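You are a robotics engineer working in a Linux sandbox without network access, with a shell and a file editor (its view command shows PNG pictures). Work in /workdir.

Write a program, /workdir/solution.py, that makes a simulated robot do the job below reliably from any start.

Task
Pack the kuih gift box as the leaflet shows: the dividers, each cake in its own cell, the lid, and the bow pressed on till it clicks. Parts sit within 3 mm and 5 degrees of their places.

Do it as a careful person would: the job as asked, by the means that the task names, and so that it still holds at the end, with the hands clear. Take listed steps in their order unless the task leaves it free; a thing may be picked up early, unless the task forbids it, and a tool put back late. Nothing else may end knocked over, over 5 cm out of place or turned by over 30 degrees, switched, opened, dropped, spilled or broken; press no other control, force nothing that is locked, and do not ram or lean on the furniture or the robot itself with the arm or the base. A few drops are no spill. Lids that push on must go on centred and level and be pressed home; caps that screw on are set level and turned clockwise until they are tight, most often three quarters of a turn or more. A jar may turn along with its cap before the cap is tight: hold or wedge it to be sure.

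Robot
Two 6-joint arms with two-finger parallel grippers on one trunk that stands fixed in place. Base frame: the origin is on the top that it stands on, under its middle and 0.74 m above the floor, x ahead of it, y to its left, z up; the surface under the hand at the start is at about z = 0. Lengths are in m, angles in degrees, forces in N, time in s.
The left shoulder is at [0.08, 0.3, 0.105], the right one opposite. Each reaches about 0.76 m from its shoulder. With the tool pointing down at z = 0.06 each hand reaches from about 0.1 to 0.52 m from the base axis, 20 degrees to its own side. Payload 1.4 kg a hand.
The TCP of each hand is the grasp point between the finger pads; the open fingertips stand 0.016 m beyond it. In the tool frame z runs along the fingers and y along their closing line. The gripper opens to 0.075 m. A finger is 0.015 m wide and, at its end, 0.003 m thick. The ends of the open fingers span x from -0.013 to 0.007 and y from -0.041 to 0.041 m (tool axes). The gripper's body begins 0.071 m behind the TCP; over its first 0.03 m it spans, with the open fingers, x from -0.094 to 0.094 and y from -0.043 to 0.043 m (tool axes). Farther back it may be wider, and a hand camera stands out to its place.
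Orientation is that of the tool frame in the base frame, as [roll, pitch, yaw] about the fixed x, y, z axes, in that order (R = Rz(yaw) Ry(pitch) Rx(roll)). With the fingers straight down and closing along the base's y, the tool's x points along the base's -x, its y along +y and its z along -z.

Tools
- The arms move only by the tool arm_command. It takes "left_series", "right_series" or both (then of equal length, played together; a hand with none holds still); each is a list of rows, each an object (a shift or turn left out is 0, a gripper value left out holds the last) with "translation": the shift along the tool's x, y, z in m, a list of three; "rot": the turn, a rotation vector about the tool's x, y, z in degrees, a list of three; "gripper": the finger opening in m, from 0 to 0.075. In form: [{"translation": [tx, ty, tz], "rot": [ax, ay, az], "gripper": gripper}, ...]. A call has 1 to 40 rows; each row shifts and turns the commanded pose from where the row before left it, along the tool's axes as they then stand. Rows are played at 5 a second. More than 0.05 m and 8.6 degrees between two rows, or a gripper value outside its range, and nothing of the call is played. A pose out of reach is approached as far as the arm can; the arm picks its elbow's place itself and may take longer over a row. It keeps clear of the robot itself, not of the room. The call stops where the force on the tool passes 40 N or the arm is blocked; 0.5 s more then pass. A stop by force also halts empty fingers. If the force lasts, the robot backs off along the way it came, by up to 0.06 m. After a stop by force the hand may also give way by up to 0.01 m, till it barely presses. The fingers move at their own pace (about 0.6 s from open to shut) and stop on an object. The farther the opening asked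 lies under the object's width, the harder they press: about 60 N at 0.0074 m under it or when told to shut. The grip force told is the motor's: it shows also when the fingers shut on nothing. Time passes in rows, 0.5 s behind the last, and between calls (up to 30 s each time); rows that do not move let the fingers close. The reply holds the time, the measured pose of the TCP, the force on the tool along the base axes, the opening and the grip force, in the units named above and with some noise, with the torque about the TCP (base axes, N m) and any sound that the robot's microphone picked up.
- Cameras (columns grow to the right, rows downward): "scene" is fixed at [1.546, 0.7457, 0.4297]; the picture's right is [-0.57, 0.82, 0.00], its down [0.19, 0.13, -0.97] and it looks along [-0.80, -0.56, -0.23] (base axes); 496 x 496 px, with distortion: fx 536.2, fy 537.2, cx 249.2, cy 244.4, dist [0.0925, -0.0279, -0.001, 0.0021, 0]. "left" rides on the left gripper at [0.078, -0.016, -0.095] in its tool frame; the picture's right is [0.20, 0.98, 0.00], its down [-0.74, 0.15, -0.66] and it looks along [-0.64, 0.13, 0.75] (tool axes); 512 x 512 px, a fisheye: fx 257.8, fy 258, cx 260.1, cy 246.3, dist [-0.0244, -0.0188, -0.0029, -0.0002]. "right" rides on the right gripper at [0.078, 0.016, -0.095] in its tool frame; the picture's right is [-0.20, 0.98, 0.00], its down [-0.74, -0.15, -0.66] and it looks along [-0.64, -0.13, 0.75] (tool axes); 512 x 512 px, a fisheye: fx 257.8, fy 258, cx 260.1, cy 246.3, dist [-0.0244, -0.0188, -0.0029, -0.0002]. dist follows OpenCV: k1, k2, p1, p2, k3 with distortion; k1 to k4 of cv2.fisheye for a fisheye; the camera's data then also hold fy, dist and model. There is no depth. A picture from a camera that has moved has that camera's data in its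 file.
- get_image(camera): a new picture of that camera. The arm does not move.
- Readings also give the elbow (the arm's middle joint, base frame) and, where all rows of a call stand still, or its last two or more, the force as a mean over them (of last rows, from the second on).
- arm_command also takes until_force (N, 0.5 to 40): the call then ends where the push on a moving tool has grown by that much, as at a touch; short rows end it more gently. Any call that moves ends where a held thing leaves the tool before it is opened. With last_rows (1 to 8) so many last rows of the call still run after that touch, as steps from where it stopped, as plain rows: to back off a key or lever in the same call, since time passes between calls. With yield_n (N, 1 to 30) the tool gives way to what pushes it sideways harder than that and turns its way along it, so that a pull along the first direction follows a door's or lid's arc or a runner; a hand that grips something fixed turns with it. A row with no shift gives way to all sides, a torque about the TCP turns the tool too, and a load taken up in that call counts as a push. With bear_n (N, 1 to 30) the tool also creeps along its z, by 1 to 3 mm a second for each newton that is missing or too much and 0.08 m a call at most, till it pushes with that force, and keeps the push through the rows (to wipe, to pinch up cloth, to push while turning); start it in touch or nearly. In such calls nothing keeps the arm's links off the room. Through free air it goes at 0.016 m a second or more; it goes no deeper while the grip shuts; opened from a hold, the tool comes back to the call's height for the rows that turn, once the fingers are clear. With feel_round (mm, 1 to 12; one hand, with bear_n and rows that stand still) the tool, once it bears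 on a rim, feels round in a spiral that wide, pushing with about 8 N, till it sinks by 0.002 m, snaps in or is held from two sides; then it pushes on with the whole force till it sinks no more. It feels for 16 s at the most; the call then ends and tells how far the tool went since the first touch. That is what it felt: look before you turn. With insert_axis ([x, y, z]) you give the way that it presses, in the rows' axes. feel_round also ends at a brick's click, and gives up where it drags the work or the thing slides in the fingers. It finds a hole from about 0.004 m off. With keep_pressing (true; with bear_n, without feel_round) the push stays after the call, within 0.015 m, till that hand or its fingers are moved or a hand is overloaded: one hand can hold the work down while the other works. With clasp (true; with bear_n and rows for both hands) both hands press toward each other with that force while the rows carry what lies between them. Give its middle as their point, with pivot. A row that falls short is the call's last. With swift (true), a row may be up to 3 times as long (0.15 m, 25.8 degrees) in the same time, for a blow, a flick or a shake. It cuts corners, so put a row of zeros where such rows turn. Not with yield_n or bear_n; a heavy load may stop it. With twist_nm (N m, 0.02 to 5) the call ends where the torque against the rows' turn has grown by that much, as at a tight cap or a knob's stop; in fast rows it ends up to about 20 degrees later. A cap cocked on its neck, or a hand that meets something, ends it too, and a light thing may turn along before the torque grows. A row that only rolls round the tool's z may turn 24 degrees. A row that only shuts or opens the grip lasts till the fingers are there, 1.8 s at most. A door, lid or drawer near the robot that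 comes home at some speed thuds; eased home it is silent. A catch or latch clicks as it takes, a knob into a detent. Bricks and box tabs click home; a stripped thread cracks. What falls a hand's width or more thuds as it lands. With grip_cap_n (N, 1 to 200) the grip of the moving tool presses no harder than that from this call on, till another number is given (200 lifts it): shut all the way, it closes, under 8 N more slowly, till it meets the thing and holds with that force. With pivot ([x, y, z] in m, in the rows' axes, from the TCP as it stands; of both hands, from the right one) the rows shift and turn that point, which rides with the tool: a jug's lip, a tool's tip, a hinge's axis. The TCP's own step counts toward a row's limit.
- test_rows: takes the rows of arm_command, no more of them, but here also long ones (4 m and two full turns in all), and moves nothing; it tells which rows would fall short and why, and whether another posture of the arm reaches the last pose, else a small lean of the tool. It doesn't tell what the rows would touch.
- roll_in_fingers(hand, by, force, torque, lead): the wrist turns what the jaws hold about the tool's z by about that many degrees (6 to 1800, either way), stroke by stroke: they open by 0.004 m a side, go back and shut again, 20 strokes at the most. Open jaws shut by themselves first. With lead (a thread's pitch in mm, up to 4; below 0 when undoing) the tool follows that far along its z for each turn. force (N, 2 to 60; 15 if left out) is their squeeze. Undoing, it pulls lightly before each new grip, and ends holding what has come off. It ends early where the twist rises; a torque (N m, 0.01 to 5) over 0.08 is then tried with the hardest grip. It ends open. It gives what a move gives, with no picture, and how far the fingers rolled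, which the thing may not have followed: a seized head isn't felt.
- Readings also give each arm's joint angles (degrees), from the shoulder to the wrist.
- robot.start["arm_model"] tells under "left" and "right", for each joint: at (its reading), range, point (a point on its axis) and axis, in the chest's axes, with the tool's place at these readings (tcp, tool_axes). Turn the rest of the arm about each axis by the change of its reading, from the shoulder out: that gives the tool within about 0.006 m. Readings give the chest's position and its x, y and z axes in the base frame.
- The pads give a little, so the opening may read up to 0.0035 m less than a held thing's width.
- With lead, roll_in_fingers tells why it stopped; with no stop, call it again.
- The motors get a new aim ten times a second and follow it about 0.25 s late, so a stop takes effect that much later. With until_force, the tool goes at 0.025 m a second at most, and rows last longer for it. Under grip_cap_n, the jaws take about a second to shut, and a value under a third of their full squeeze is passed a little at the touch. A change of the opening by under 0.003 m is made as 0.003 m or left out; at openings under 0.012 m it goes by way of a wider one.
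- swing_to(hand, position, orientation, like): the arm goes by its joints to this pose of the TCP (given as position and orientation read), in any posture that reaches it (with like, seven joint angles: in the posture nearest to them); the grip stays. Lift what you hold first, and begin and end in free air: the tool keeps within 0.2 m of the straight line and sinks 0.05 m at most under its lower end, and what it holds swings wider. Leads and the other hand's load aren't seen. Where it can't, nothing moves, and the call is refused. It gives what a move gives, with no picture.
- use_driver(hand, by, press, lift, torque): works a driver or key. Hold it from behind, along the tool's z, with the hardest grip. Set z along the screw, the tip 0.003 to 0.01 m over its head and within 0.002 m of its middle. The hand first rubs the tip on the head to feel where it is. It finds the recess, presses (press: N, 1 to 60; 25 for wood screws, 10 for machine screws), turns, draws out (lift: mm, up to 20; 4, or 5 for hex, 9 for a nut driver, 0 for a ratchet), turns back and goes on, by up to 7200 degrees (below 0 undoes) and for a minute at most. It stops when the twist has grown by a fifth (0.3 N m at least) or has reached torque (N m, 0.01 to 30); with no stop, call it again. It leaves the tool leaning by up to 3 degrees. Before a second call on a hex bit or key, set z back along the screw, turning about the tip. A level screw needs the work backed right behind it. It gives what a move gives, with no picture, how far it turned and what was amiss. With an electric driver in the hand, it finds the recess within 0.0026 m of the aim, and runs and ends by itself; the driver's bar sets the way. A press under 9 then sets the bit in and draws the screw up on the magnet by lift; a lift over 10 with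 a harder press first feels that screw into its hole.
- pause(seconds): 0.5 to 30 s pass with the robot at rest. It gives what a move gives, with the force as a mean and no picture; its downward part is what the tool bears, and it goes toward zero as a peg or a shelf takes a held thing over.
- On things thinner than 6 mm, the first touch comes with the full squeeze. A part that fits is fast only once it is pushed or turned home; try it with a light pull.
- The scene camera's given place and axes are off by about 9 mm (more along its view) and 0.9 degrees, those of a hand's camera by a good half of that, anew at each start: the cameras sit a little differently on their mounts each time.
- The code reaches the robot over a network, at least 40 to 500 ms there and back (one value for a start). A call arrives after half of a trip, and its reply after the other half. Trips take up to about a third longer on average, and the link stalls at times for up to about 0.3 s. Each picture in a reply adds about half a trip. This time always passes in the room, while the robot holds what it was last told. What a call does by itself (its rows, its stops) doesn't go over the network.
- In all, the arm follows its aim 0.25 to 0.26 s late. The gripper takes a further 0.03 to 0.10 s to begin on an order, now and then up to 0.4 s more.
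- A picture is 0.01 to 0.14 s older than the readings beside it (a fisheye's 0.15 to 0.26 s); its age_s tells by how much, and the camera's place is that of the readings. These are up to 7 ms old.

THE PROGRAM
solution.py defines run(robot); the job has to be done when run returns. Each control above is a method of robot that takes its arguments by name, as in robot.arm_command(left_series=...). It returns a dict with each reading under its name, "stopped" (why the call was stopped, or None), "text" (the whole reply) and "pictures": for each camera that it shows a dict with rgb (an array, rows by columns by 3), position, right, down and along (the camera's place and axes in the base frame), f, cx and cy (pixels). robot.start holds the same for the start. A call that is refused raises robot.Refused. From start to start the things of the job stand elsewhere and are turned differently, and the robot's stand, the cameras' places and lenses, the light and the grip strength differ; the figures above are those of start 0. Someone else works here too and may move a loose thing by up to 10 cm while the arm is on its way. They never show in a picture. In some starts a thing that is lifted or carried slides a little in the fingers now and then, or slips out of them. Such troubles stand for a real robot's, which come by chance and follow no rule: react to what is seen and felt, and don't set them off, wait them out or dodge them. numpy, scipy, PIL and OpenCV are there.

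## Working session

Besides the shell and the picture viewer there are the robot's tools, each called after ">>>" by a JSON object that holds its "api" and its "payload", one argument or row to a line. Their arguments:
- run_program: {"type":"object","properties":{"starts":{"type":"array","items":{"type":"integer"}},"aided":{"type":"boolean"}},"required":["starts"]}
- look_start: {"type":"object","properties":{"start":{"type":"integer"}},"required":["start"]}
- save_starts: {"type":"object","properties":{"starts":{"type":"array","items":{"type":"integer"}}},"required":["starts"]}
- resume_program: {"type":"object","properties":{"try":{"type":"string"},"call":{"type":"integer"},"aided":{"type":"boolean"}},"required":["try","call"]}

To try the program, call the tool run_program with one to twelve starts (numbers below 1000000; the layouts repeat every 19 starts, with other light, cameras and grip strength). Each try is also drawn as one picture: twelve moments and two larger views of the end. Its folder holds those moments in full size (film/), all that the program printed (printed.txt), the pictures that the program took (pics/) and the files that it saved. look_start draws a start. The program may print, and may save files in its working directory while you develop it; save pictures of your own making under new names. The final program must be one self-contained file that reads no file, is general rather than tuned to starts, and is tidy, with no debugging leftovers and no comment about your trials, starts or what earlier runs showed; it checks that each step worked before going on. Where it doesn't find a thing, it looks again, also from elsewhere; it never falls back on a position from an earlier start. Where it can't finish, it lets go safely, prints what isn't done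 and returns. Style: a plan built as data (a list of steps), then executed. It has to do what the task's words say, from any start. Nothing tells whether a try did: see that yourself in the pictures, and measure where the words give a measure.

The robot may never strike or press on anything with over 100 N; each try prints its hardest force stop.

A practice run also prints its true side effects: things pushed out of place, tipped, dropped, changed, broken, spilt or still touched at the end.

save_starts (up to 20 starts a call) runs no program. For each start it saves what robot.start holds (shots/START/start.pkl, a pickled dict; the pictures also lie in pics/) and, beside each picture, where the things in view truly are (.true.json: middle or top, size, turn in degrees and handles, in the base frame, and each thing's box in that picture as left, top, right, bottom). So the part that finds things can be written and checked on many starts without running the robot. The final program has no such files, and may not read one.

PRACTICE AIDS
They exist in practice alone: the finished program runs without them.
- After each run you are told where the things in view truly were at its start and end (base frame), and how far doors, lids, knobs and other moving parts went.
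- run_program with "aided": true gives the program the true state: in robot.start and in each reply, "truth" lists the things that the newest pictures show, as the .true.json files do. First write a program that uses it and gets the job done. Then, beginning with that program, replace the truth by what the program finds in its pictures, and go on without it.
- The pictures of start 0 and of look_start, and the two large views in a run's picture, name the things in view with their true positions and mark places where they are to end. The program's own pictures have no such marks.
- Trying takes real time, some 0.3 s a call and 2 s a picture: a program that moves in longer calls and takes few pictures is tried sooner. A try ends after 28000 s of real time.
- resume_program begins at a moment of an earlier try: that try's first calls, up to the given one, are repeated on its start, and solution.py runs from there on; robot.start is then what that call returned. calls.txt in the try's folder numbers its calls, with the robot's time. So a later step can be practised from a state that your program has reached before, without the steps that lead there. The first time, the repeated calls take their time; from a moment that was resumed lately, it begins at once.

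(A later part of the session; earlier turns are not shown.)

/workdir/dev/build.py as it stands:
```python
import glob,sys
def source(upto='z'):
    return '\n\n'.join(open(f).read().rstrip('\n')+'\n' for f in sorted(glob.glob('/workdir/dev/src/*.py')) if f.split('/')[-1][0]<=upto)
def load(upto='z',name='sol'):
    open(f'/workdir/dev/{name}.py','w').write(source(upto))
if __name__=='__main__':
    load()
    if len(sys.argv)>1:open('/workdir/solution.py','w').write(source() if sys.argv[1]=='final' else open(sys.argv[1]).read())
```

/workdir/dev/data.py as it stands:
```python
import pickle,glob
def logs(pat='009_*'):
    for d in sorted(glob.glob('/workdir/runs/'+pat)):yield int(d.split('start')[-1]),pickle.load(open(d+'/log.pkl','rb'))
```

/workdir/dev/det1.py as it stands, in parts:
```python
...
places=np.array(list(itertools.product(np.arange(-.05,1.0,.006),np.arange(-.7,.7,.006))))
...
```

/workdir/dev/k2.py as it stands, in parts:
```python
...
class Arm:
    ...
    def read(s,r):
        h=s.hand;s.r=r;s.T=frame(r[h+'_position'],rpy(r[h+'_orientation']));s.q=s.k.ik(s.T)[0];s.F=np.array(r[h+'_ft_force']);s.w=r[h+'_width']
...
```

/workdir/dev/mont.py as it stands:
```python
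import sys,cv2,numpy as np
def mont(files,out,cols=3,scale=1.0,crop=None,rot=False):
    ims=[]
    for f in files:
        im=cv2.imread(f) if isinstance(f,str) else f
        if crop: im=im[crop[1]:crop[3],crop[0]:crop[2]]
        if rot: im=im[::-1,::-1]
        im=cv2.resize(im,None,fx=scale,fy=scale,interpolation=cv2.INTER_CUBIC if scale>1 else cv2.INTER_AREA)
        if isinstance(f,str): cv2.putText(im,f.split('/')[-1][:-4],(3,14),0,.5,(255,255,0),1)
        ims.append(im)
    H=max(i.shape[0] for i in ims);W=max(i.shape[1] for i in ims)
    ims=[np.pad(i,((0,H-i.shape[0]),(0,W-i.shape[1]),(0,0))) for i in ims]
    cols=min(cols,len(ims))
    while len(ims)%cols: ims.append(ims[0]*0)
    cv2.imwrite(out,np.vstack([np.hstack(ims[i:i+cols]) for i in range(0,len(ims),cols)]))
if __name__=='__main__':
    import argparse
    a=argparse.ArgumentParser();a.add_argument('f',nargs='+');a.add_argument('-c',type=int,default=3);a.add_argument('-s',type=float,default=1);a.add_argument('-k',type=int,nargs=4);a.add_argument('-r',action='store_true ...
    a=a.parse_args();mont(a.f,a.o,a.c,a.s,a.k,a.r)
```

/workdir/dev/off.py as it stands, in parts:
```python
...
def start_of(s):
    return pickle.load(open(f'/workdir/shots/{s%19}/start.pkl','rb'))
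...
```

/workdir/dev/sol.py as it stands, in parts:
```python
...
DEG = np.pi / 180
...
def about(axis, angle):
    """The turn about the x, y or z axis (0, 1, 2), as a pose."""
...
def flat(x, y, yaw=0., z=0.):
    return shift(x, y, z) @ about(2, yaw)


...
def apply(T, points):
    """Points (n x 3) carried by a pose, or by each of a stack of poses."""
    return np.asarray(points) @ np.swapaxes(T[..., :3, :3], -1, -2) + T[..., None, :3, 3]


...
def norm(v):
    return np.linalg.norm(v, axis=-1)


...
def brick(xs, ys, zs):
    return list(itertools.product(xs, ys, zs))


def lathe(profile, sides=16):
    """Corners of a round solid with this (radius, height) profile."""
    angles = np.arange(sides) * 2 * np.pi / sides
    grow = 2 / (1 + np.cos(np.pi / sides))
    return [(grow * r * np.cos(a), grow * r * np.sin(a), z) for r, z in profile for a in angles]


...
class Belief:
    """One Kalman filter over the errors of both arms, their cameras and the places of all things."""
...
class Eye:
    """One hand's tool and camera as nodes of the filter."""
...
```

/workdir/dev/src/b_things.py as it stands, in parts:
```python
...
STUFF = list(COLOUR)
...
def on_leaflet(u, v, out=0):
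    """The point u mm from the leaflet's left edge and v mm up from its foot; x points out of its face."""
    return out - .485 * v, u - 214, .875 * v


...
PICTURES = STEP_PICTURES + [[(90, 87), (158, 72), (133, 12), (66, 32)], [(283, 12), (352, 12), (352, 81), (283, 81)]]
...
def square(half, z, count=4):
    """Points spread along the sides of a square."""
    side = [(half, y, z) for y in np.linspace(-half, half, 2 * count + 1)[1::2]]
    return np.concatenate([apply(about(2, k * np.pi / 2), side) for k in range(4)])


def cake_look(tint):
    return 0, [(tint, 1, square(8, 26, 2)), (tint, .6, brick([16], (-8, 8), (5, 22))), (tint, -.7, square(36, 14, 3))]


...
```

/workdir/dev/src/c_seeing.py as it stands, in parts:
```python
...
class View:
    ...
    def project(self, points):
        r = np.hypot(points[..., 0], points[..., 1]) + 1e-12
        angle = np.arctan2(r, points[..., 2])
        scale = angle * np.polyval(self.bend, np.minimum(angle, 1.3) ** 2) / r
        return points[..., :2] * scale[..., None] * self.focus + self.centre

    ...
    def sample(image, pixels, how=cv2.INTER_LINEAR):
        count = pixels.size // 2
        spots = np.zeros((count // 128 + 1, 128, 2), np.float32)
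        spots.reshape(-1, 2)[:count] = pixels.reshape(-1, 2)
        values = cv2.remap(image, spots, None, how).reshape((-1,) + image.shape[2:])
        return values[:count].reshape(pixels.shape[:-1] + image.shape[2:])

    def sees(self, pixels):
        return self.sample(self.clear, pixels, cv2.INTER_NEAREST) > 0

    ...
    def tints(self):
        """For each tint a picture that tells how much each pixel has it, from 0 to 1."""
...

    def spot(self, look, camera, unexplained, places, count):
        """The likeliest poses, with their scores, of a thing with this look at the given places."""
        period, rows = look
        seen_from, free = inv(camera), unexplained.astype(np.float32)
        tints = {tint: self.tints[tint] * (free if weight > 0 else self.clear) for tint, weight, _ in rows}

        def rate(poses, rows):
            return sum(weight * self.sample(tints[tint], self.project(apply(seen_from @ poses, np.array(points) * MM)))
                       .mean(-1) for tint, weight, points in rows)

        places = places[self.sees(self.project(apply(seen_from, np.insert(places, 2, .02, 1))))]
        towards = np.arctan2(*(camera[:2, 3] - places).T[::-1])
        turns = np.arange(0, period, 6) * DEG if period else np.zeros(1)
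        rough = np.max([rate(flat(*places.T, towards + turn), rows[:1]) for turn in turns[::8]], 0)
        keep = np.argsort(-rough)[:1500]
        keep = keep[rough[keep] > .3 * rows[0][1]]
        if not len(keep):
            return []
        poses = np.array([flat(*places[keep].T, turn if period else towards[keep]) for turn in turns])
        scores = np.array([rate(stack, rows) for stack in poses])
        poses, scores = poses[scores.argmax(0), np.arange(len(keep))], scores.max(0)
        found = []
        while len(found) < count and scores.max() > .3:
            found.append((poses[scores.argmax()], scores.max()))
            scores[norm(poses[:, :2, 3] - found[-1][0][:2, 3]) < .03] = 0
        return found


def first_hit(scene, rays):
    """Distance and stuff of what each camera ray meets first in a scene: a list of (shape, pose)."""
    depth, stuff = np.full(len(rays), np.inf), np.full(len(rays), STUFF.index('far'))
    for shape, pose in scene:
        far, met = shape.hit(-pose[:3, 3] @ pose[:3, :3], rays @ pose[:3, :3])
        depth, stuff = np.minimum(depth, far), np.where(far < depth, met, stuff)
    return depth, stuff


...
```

View /workdir/dev/v.png

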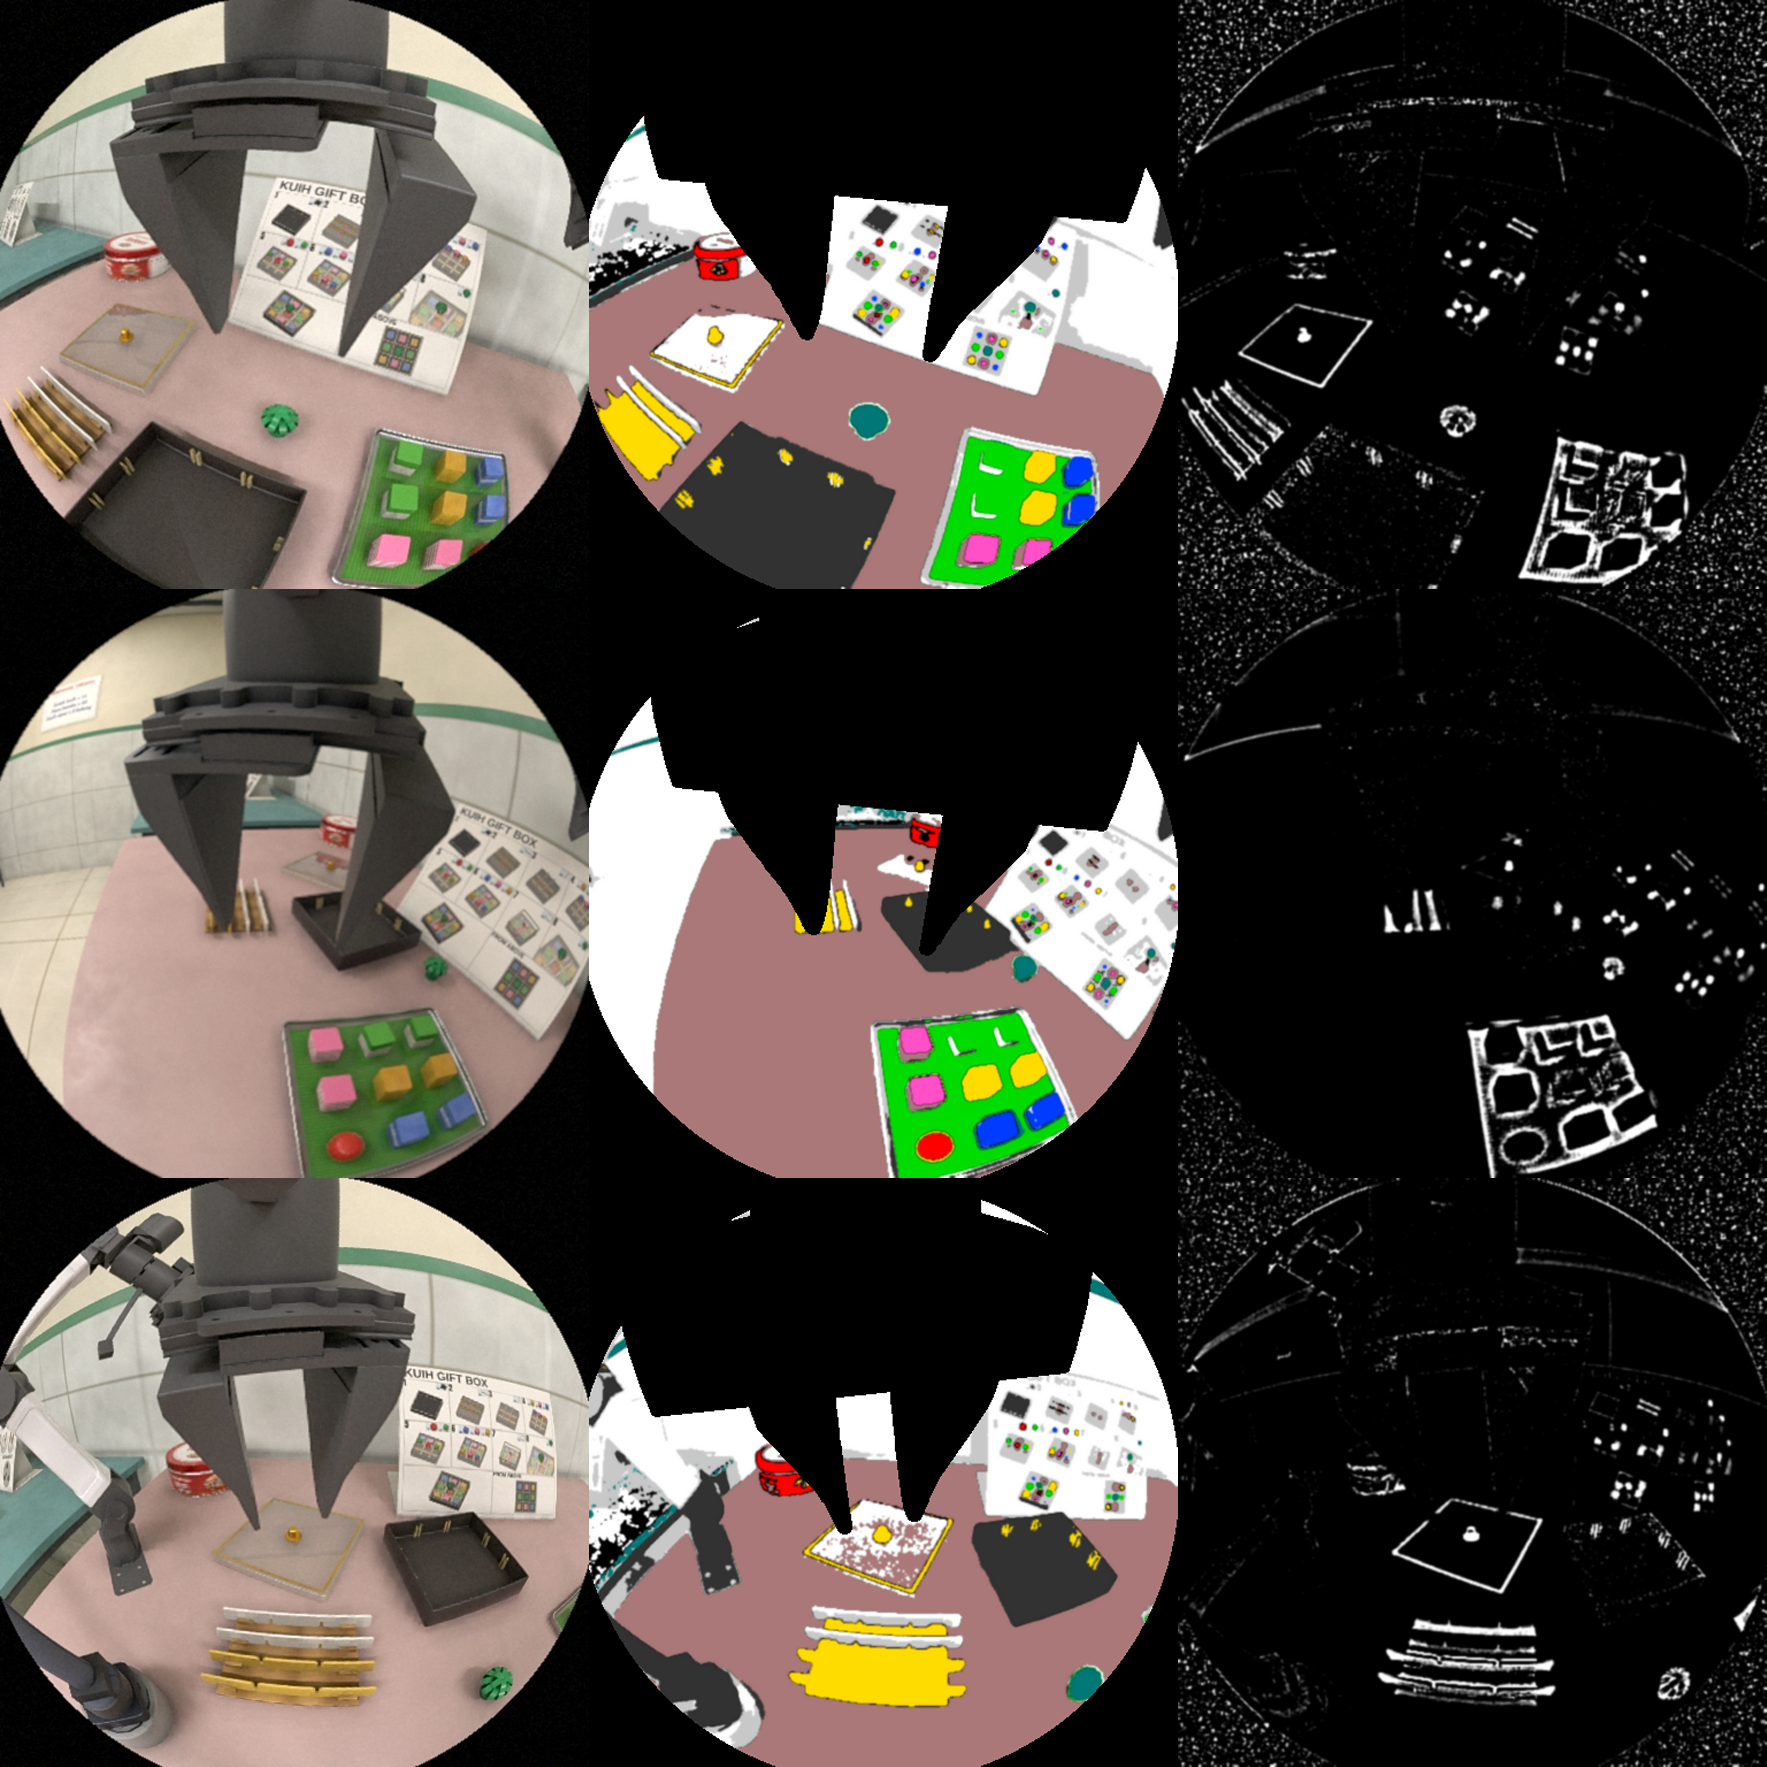

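```bash
cd /workdir && cat > /tmp/p3.py <<'EOF'
p='/workdir/dev/src/b_things.py';s=open(p).read()
a=s.index('def cake_look')
s=s[:a]+'''def ring(radius, z, count=12):
    return lathe([(radius, z)], count)


def cake_look(tint):
    return 0, [(tint, True, ring(7, 22, 6)), (tint, False, ring(36, 14))]


def divider_look(tint):
    along = np.linspace(-70, 70, 8)
    return 180, [(tint, True, [(0, 0, 14)]), (tint, True, brick(along, [0], [14])),
                 (tint, False, brick(along, (-25, 25), [14])), (tint, False, brick((-115, 115), [0], [14]))]


# How each kind is first spotted: the turn after which it repeats (0: no turn is tried), and rows of
# (tint, whether these points have it, points in mm). The first row holds for any turn.
LOOKS = {
    'box': (0, [('dark', True, ring(75, 25)), ('dark', False, ring(145, 19, 24))]),
    'tray': (90, [('green', True, ring(40, 4) + ring(90, 4)), ('green', True, square(90, 4, 6)),
                  ('green', False, square(125, 8, 6))]),
    'full rack': (360, [('yellow', True, ring(30, 10)), ('yellow', True, brick((-50, -25, 0, 25, 50), (-48, -16), [20])),
                        ('pale', True, brick((-70, -35, 0, 35, 70), (16, 48), [22])),
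                        ('table', True, brick((-115, 115), (-48, 0, 48), [10]) + brick((-50, 0, 50), (-90, 90), [8]))]),
    'lid': (90, [('yellow', True, ring(3, 24, 4)), ('gilt', True, square(91, 16, 8)), ('gilt', False, square(55, 16))]),
    'leaflet': (360, [('paper', True, [(-5, 0, 25)]), ('table', True, [(25, y, 0) for y in range(-200, 201, 50)]),
                      ('paper', False, [on_leaflet(*np.mean(picture, 0)) for picture in PICTURES]),
                      ('paper', True, [on_leaflet(*np.mean(picture, 0) + (du, 0)) for picture in PICTURES
                                       for du in (-50, 50)])]),
    'bow': (0, [('ribbon', True, ring(10, 25, 6)), ('ribbon', False, ring(42, 20))]),
    'green cake': (0, [('green', True, ring(7, 28, 6)), ('pale', True, brick([17], (-8, 0, 8), (5, 9, 13))),
                       ('bright', True, ring(7, 28, 6))]),
    **{tint + ' cake': cake_look(tint) for tint in ('pink', 'yellow', 'blue', 'red')},
    'yellow divider': divider_look('yellow'),
    'white divider': divider_look('pale'),
}
TINT_OF = dict(card='dark', lemon='yellow', white='pale', gold='gilt', leaf='green', pink='pink', yellow='yellow',
               blue='blue', green='green', rice='pale', red='red', ribbon='ribbon', paper='pale')
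'''
open(p,'w').write(s)
p='/workdir/dev/src/c_seeing.py';s=open(p).read()
a=s.index("    def spot(");b=s.index("def first_hit")
s=s[:a]+'''    def spot(self, look, camera, free, places, count):
        """The likeliest poses of a thing with this look at the given places, judged by the free pixels."""
        period, rows = look
        free = free.astype(np.float32)

        def rate(poses, tint, wanted, points):
            pixels = self.project(apply(inv(camera) @ poses, np.array(points) * MM))
            seen, has = self.sample(free, pixels), self.sample(self.tints[tint], pixels)
            return ((seen * (has if wanted else 1 - has)).mean(-1) + .05) / (seen.mean(-1) + .25)

        poses = flat(*places.T, np.arctan2(*(camera[:2, 3] - places).T[::-1]))
        poses = poses[rate(poses, *rows[0]) > .45]
        if period == 360:
            poses = poses[np.argsort(norm(poses[:, :3, 3] - camera[:3, 3]))[:4000]]
        turns = about(2, np.arange(0, period or 1, 6) * DEG)
        scores = np.ones((len(turns), len(poses)))
        for done, row in enumerate(rows, 1):
            alive = np.nonzero(scores > .3 ** done * .5)
            scores[alive] *= rate(poses[alive[1]] @ turns[alive[0]], *row)
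            scores[scores < .45 ** len(rows)] = 0
        found, apart = [], max(norm(np.array(rows[1][2])[:, :2]).mean() * MM / 2, .03)
        while len(found) < count and scores.size and scores.max() > 0:
            turn, place = np.unravel_index(scores.argmax(), scores.shape)
            found.append((poses[place] @ turns[turn], scores.max() ** (1 / len(rows))))
            scores[:, norm(poses[:, :3, 3] - poses[place, :3, 3]) < apart] = 0
        return found

    def agreement(self, shape, pose, scene):
        """How many pixels of a shape should show, and the share of them that have its tints."""
        corners = self.project(apply(pose, np.concatenate(shape.corners))).clip(0, 511)
        low, size = corners.min(0), np.ptp(corners, axis=0) + 1e-6
        pixels = low + size * np.random.default_rng(0).random((1200, 2))
        pixels = pixels[self.sees(pixels)]
        rays = self.rays(pixels)
        depth, stuff = first_hit([(shape, pose)], rays)
        shows = np.isfinite(depth)
        shows[shows] = depth[shows] < first_hit(scene, rays[shows])[0]
        has = [self.sample(self.tints[tint], pixels[shows & (stuff == STUFF.index(name))])
               for name, tint in TINT_OF.items() if STUFF.index(name) in shape.stuff]
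        has = np.concatenate(has + [np.zeros(0)])
        return len(has) * size.prod() / 1200, has.sum() / max(len(has), 1)


'''+s[b:]
open(p,'w').write(s)
EOF
python3 /tmp/p3.py && python3 dev/build.py && cd dev && sed -i 's/if c:print(s,i.*/r["sc"]+=[(s,i,round(float(c[0][1]),2),*c[0][0][:2,3].round(2).tolist(),int(yaw_of(c[0][0])\/DEG))] if c else []/; s/^    print()$//; s/if x\[.tag.\]!=.survey. and i%2/if x["tag"]!="survey" and i%4/' det1.py && echo "print([r for r in R['leaflet']['sc'] if r[2]>.56])" >> det1.py && time python3 det1.py
```

```text
         box [32  2  2  1  1  0  0  0  0 16] err [12.66 21.37] yaw [0.21 0.44] score [0.6  0.81] false 471 [0.6  0.69] dt 0.06
        tray [15  0  0  0  0  1  0  0  0  4] err [ 6.53 10.01] yaw [1.92 6.34] score [0.56 0.65] false 130 [0.54 0.61] dt 0.09
   full rack [41 10  2  1  0  0  0  0  0 19] err [ 9.17 21.29] yaw [ 1.92 14.59] score [0.52 0.72] false 104 [0.5 0.6] dt 0.08
         lid [45  6  4  6  6  1  0  0  0 12] err [2.45 6.88] yaw [1.67 3.16] score [0.48 0.59] false 492 [0.52 0.63] dt 0.04
         bow [74  4  1  0  0  0  0  0  0  0] err [ 4.   12.26] yaw [0.23 0.48] score [0.77 0.84] false 160 [0.67 0.79] dt 0.03
  green cake [47 44 10  4  3  3  0  0  0 10] err [ 6.28 14.11] yaw [0.26 0.45] score [0.53 0.72] false 203 [0.57 0.72] dt 0.03
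   pink cake [50 32 10  4  0  0  0  0  0 11] err [ 8.61 16.17] yaw [0.23 0.46] score [0.56 0.84] false 68 [0.69 0.8 ] dt 0.02
 yellow cake [38 37  4  8  5  4  0  0  0 13] err [ 7.   18.54] yaw [0.27 0.47] score [0.74 0.83] false 528 [0.75 0.81] dt 0.03
   blue cake [31 30 11 12  4  0  0  0  0  2] err [ 8.53 15.85] yaw [0.26 0.48] score [0.68 0.83] false 58 [0.7  0.81] dt 0.03
    red cake [42  0  0  0  0  0  0  0  0  1] err [5.1 8.6] yaw [0.19 0.46] score [0.79 0.84] false 377 [0.7  0.76] dt 0.03
0.6076840274354331
[(20, 0, 0.81, 0.53, -0.08, 134), (20, 1, 0.81, 0.51, -0.07, 135), (20, 2, 0.81, 0.5, -0.06, 135), (20, 3, 0.84, 0.52, -0.08, 135), (20, 4, 0.72, 0.61, 0.06, 101), (20, 5, 0.84, 0.53, -0.06, 133), (20, 6, 0.8, 0.51, -0.08, 134), (20, 7, 0.83, 0.51, -0.07, 131), (20, 8, 0.84, 0.53, -0.08, 132), (20, 9, 0.8, 0.53, -0.07, 133), (20, 12, 0.72, 0.66, 0.04, 89), (20, 16, 0.7, 0.6, 0.18, 161), (20, 20, 0.82, 0.5, -0.06, 139), (21, 0, 0.72, 0.57, -0.04, -127), (21, 1, 0.83, 0.74, -0.18, -130), (21, 2, 0.84, 0.72, -0.17, -129), (21, 3, 0.83, 0.72, -0.17, -130), (21, 4, 0.69, 0.62, 0.12, 96), (21, 5, 0.83, 0.71, -0.15, -130), (21, 6, 0.78, 0.7, -0.16, -129), (21, 7, 0.84, 0.71, -0.16, -128), (21, 8, 0.84, 0.7, -0.16, -129), (21, 9, 0.81, 0.68, -0.18, -122), (21, 12, 0.7, 0.27, 0.02, -88), (21, 16, 0.8, 0.69, -0.16, -130), (21, 20, 0.69, 0.61, 0.01, 117), (25, 0, 0.59, 0.64, 0.04, 51), (25, 1, 0.78, 0.18, -0.27, 89), (25, 2, 0.73, 0.34, -0.24, 109), (25, 3, 0.73, 0.37, -0.27, 100), (25, 4, 0.63, 0.6, 0.04, 154), (25, 5, 0.71, 0.39, -0.27, 98), (25, 6, 0.74, 0.38, -0.26, 94), (25, 7, 0.66, 0.82, -0.11, -39), (25, 8, 0.7, 0.23, 0.37, -141), (25, 9, 0.74, 0.38, -0.26, 99), (25, 12, 0.63, 0.77, 0.01, -11), (25, 16, 0.67, 0.19, -0.29, 35), (25, 20, 0.7, 0.41, -0.26, 87), (26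, 0, 0.81, 0.54, -0.08, 137), (26, 1, 0.82, 0.53, -0.06, 138), (26, 2, 0.83, 0.54, -0.06, 136), (26, 3, 0.84, 0.53, -0.06, 138), (26, 4, 0.7, 0.74, 0.27, -114), (26, 5, 0.83, 0.53, -0.06, 132), (26, 6, 0.8, 0.53, -0.06, 136), (26, 7, 0.83, 0.54, -0.06, 137), (26, 8, 0.84, 0.54, -0.06, 134), (26, 9, 0.8, 0.53, -0.06, 135), (26, 12, 0.67, 0.68, 0.39, -169), (26, 16, 0.62, 0.39, -0.51, 152), (26, 20, 0.77, 0.52, -0.06, 143), (28, 0, 0.67, 0.58, 0.01, 58), (28, 1, 0.81, 0.51, -0.23, 74), (28, 2, 0.74, 0.5, -0.24, 87), (28, 3, 0.82, 0.5, -0.23, 85), (28, 4, 0.62, 0.26, 0.43, -146), (28, 5, 0.83, 0.52, -0.26, 87), (28, 6, 0.84, 0.5, -0.25, 86), (28, 7, 0.69, 0.51, -0.26, 88), (28, 8, 0.81, 0.5, -0.25, 86), (28, 9, 0.81, 0.51, -0.26, 88), (28, 12, 0.63, 0.93, 0.37, 86), (28, 16, 0.67, 0.49, -0.03, -172), (28, 20, 0.69, 0.32, -0.27, 90), (30, 0, 0.61, 0.3, 0.41, -152), (30, 1, 0.81, 0.45, -0.32, 98), (30, 2, 0.7, 0.47, -0.3, 67), (30, 3, 0.84, 0.45, -0.3, 93), (30, 4, 0.6, 0.27, 0.4, -141), (30, 5, 0.83, 0.47, -0.32, 94), (30, 6, 0.82, 0.46, -0.3, 91), (30, 7, 0.67, 0.44, 0.34, -70), (30, 8, 0.72, 0.65, -0.3, 100), (30, 9, 0.82, 0.46, -0.3, 90), (30, 12, 0.66, 0.65, -0.3, 105), (30, 16, 0.81, 0.45, -0.32, 97), (30, 20, 0.83, 0.47, -0.32, 96), (34, 0, 0.63, 0.67, -0.1, 119), (34, 1, 0.81, 0.37, -0.29, 93), (34, 2, 0.76, 0.37, -0.29, 90), (34, 3, 0.8, 0.37, -0.29, 92), (34, 4, 0.59, 0.26, 0.4, -131), (34, 5, 0.8, 0.38, -0.29, 89), (34, 6, 0.8, 0.38, -0.27, 88), (34, 7, 0.65, -0.03, 0.36, -109), (34, 8, 0.68, 0.4, 0.34, -99), (34, 9, 0.8, 0.39, -0.3, 92), (34, 12, 0.68, 0.78, 0.33, -78), (34, 16, 0.68, 0.17, -0.29, 41), (34, 20, 0.7, 0.39, -0.27, 78), (35, 0, 0.72, 0.61, -0.02, -130), (35, 1, 0.79, 0.69, -0.06, -138), (35, 2, 0.81, 0.7, -0.05, -136), (35, 3, 0.83, 0.69, -0.06, -138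), (35, 4, 0.76, 0.57, 0.08, -138), (35, 5, 0.76, 0.78, -0.2, -142), (35, 6, 0.74, 0.66, -0.05, -144), (35, 7, 0.76, 0.68, -0.05, -139), (35, 8, 0.78, 0.66, -0.04, -143), (35, 9, 0.71, 0.77, -0.2, -144), (35, 12, 0.64, 0.34, -0.27, 90), (35, 16, 0.69, 0.77, -0.18, -99), (35, 20, 0.78, 0.78, -0.2, -148), (36, 0, 0.65, 0.71, -0.06, -31), (36, 1, 0.84, 0.37, -0.26, 88), (36, 2, 0.78, 0.37, -0.26, 87), (36, 3, 0.82, 0.37, -0.27, 93), (36, 4, 0.6, 0.25, 0.43, -146), (36, 5, 0.8, 0.38, -0.27, 93), (36, 6, 0.8, 0.38, -0.26, 89), (36, 7, 0.69, -0.04, 0.39, -105), (36, 8, 0.68, 0.58, -0.26, 102), (36, 9, 0.81, 0.38, -0.27, 90), (36, 12, 0.68, 0.92, 0.42, -27), (36, 16, 0.81, 0.38, -0.27, 94), (36, 20, 0.75, 0.38, -0.27, 93)]
real	2m26.263s
user	2m17.255s
sys	0m13.773s
```

```bash
cd /workdir/dev
python3 - <<'EOF'
from off import *
e=Eye(Belief(),'left',start_of(0));c=e.chain
print(c.low/DEG,c.high/DEG,c.lengths,c.tip,c.shoulder)
for s,L in logs():
    for h in('left','right'):
        d=np.array([x['q']-x['qc'] for x in L if x['hand']==h])/DEG
        if s<27:print(s,h,d.mean(0),d.std(0))
EOF
sed -n 1,12p ../runs/009_start20/calls.txt | cut -c1-300; ls ../runs/009_start20 ../runs/009_start20/film; python3 mont.py ../runs/009_start25/film/*[159].* -c 3 -s 1.2 || true
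```

```text
[-173.    -88.01  -11.77  -74.22  -88.   -118.01] [148.   117.99 161.23 101.78  88.   117.99] [0.26 0.25 0.07] [ 0.04 -0.    0.17] [0.02 0.1 ]
20 left [ 0.06 -0.12  0.05  0.02  0.08 -0.05] [0.18 0.39 0.49 0.39 0.33 0.2 ]
20 right [-0.09  0.09 -0.09  0.   -0.06 -0.04] [0.11 0.32 0.29 0.27 0.23 0.15]
21 left [-0.07  0.03 -0.03 -0.04 -0.11 -0.04] [0.36 0.56 0.69 0.44 0.34 0.32]
21 right [ 0.02  0.27 -0.81  0.56  0.18  0.18] [0.44 0.75 0.93 0.67 0.35 0.34]
25 left [-0.01  0.04  0.06 -0.14  0.04 -0.01] [0.22 0.37 0.44 0.37 0.25 0.21]
25 right [-0.04 -0.04  0.16 -0.15 -0.02 -0.08] [0.18 0.27 0.2  0.19 0.2  0.16]
26 left [-0.04 -0.32  0.3  -0.13 -0.1   0.07] [0.15 0.5  0.63 0.68 0.28 0.3 ]
26 right [ 0.06  0.01 -0.06  0.06 -0.02 -0.05] [0.18 0.27 0.24 0.36 0.15 0.22]
1 1.1 s arm_command
2 2.7 s arm_command
3 4.0 s arm_command
4 5.6 s arm_command
5 6.8 s arm_command
6 7.1 s get_image
7 9.2 s arm_command
8 9.4 s get_image
9 11.3 s arm_command
10 11.5 s get_image
11 13.6 s arm_command
12 13.9 s get_image
../runs/009_start20:
calls.txt
film
film.png
log.pkl
pics
printed.txt
solution.py

../runs/009_start20/film:
00_0s.png
01_6s.png
02_16s.png
03_22s.png
04_35s.png
05_40s.png
06_51s.png
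07_57s.png
08_68s.png
09_73s.png
10_84s.png
11_88s.png[ WARN:0@0.013] global loadsave.cpp:275 findDecoder imread_('../runs/009_start25/film/*[159].*'): can't open/read file: check file path/integrity
Traceback (most recent call last):
  File "/workdir/dev/mont.py", line 19, in <module>
    a=a.parse_args();mont(a.f,a.o,a.c,a.s,a.k,a.r)
                     ~~~~^^^^^^^^^^^^^^^^^^^^^^^^^
  File "/workdir/dev/mont.py", line 8, in mont
    im=cv2.resize(im,None,fx=scale,fy=scale,interpolation=cv2.INTER_CUBIC if scale>1 else cv2.INTER_AREA)
cv2.error: OpenCV(4.12.0) /io/opencv/modules/imgproc/src/resize.cpp:4208: error: (-215:Assertion failed) !ssize.empty() in function 'resize'
```

View /workdir/runs/009_start25/film/08_68s.png

```text
The path /workdir/runs/009_start25/film/08_68s.png does not exist. Please provide a valid path.
```

```bash
cd /workdir/dev; ls ../runs/009_start25/film; python3 - <<'EOF'
from off import *
e=Eye(Belief(),'left',start_of(0));c=e.chain
print(c.lengths*1e3,c.tip*1e3,c.shoulder*1e3)
print(start_of(0)['text'][:1500])
EOF
```

```text
00_0s.png
01_6s.png
02_16s.png
03_22s.png
04_28s.png
05_40s.png
06_46s.png
07_60s.png
08_67s.png
09_72s.png
10_83s.png
11_85s.png
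[263.99 252.28  74.08] [ 43.95  -0.03 166.23] [ 20. 105.]
time: 0.0
left_position: [0.3931, 0.296, 0.1141]
left_orientation: [-179.7, -2.1, -180.0]
left_ft_force: [0.2, 0.5, 0.4]
left_torque: [0.01, -0.01, -0.02]
left_width: 0.0749
left_grip_force: 0.0
left_joint angles: [0.4, 25.5, 0.0, 76.1, 80.5, 89.7, 0.4]
left_elbow: [0.194, 0.2991, 0.3431]
right_position: [0.3884, -0.2207, 0.1199]
right_orientation: [-179.9, -1.8, 180.0]
right_ft_force: [-0.2, 0.8, 0.9]
right_torque: [0.03, -0.03, 0.02]
right_width: 0.0749
right_grip_force: 0.1
right_joint angles: [11.9, 26.3, 0.0, 73.6, 81.9, 89.7, 11.9]
right_elbow: [0.1941, -0.272, 0.3421]
chest position: [-0.0001, 0.0002, 0.105]
chest axes: [[1.0, 0.0, 0.0], [0.0, 1.0, 0.0], [0.0, 0.0, 1.0]]
```

```bash
cd /workdir/dev; python3 mont.py ../runs/009_start25/film/0[3678]* ../runs/009_start25/film/1* -c 3 -s 1.0
```

```text
(no output)
```

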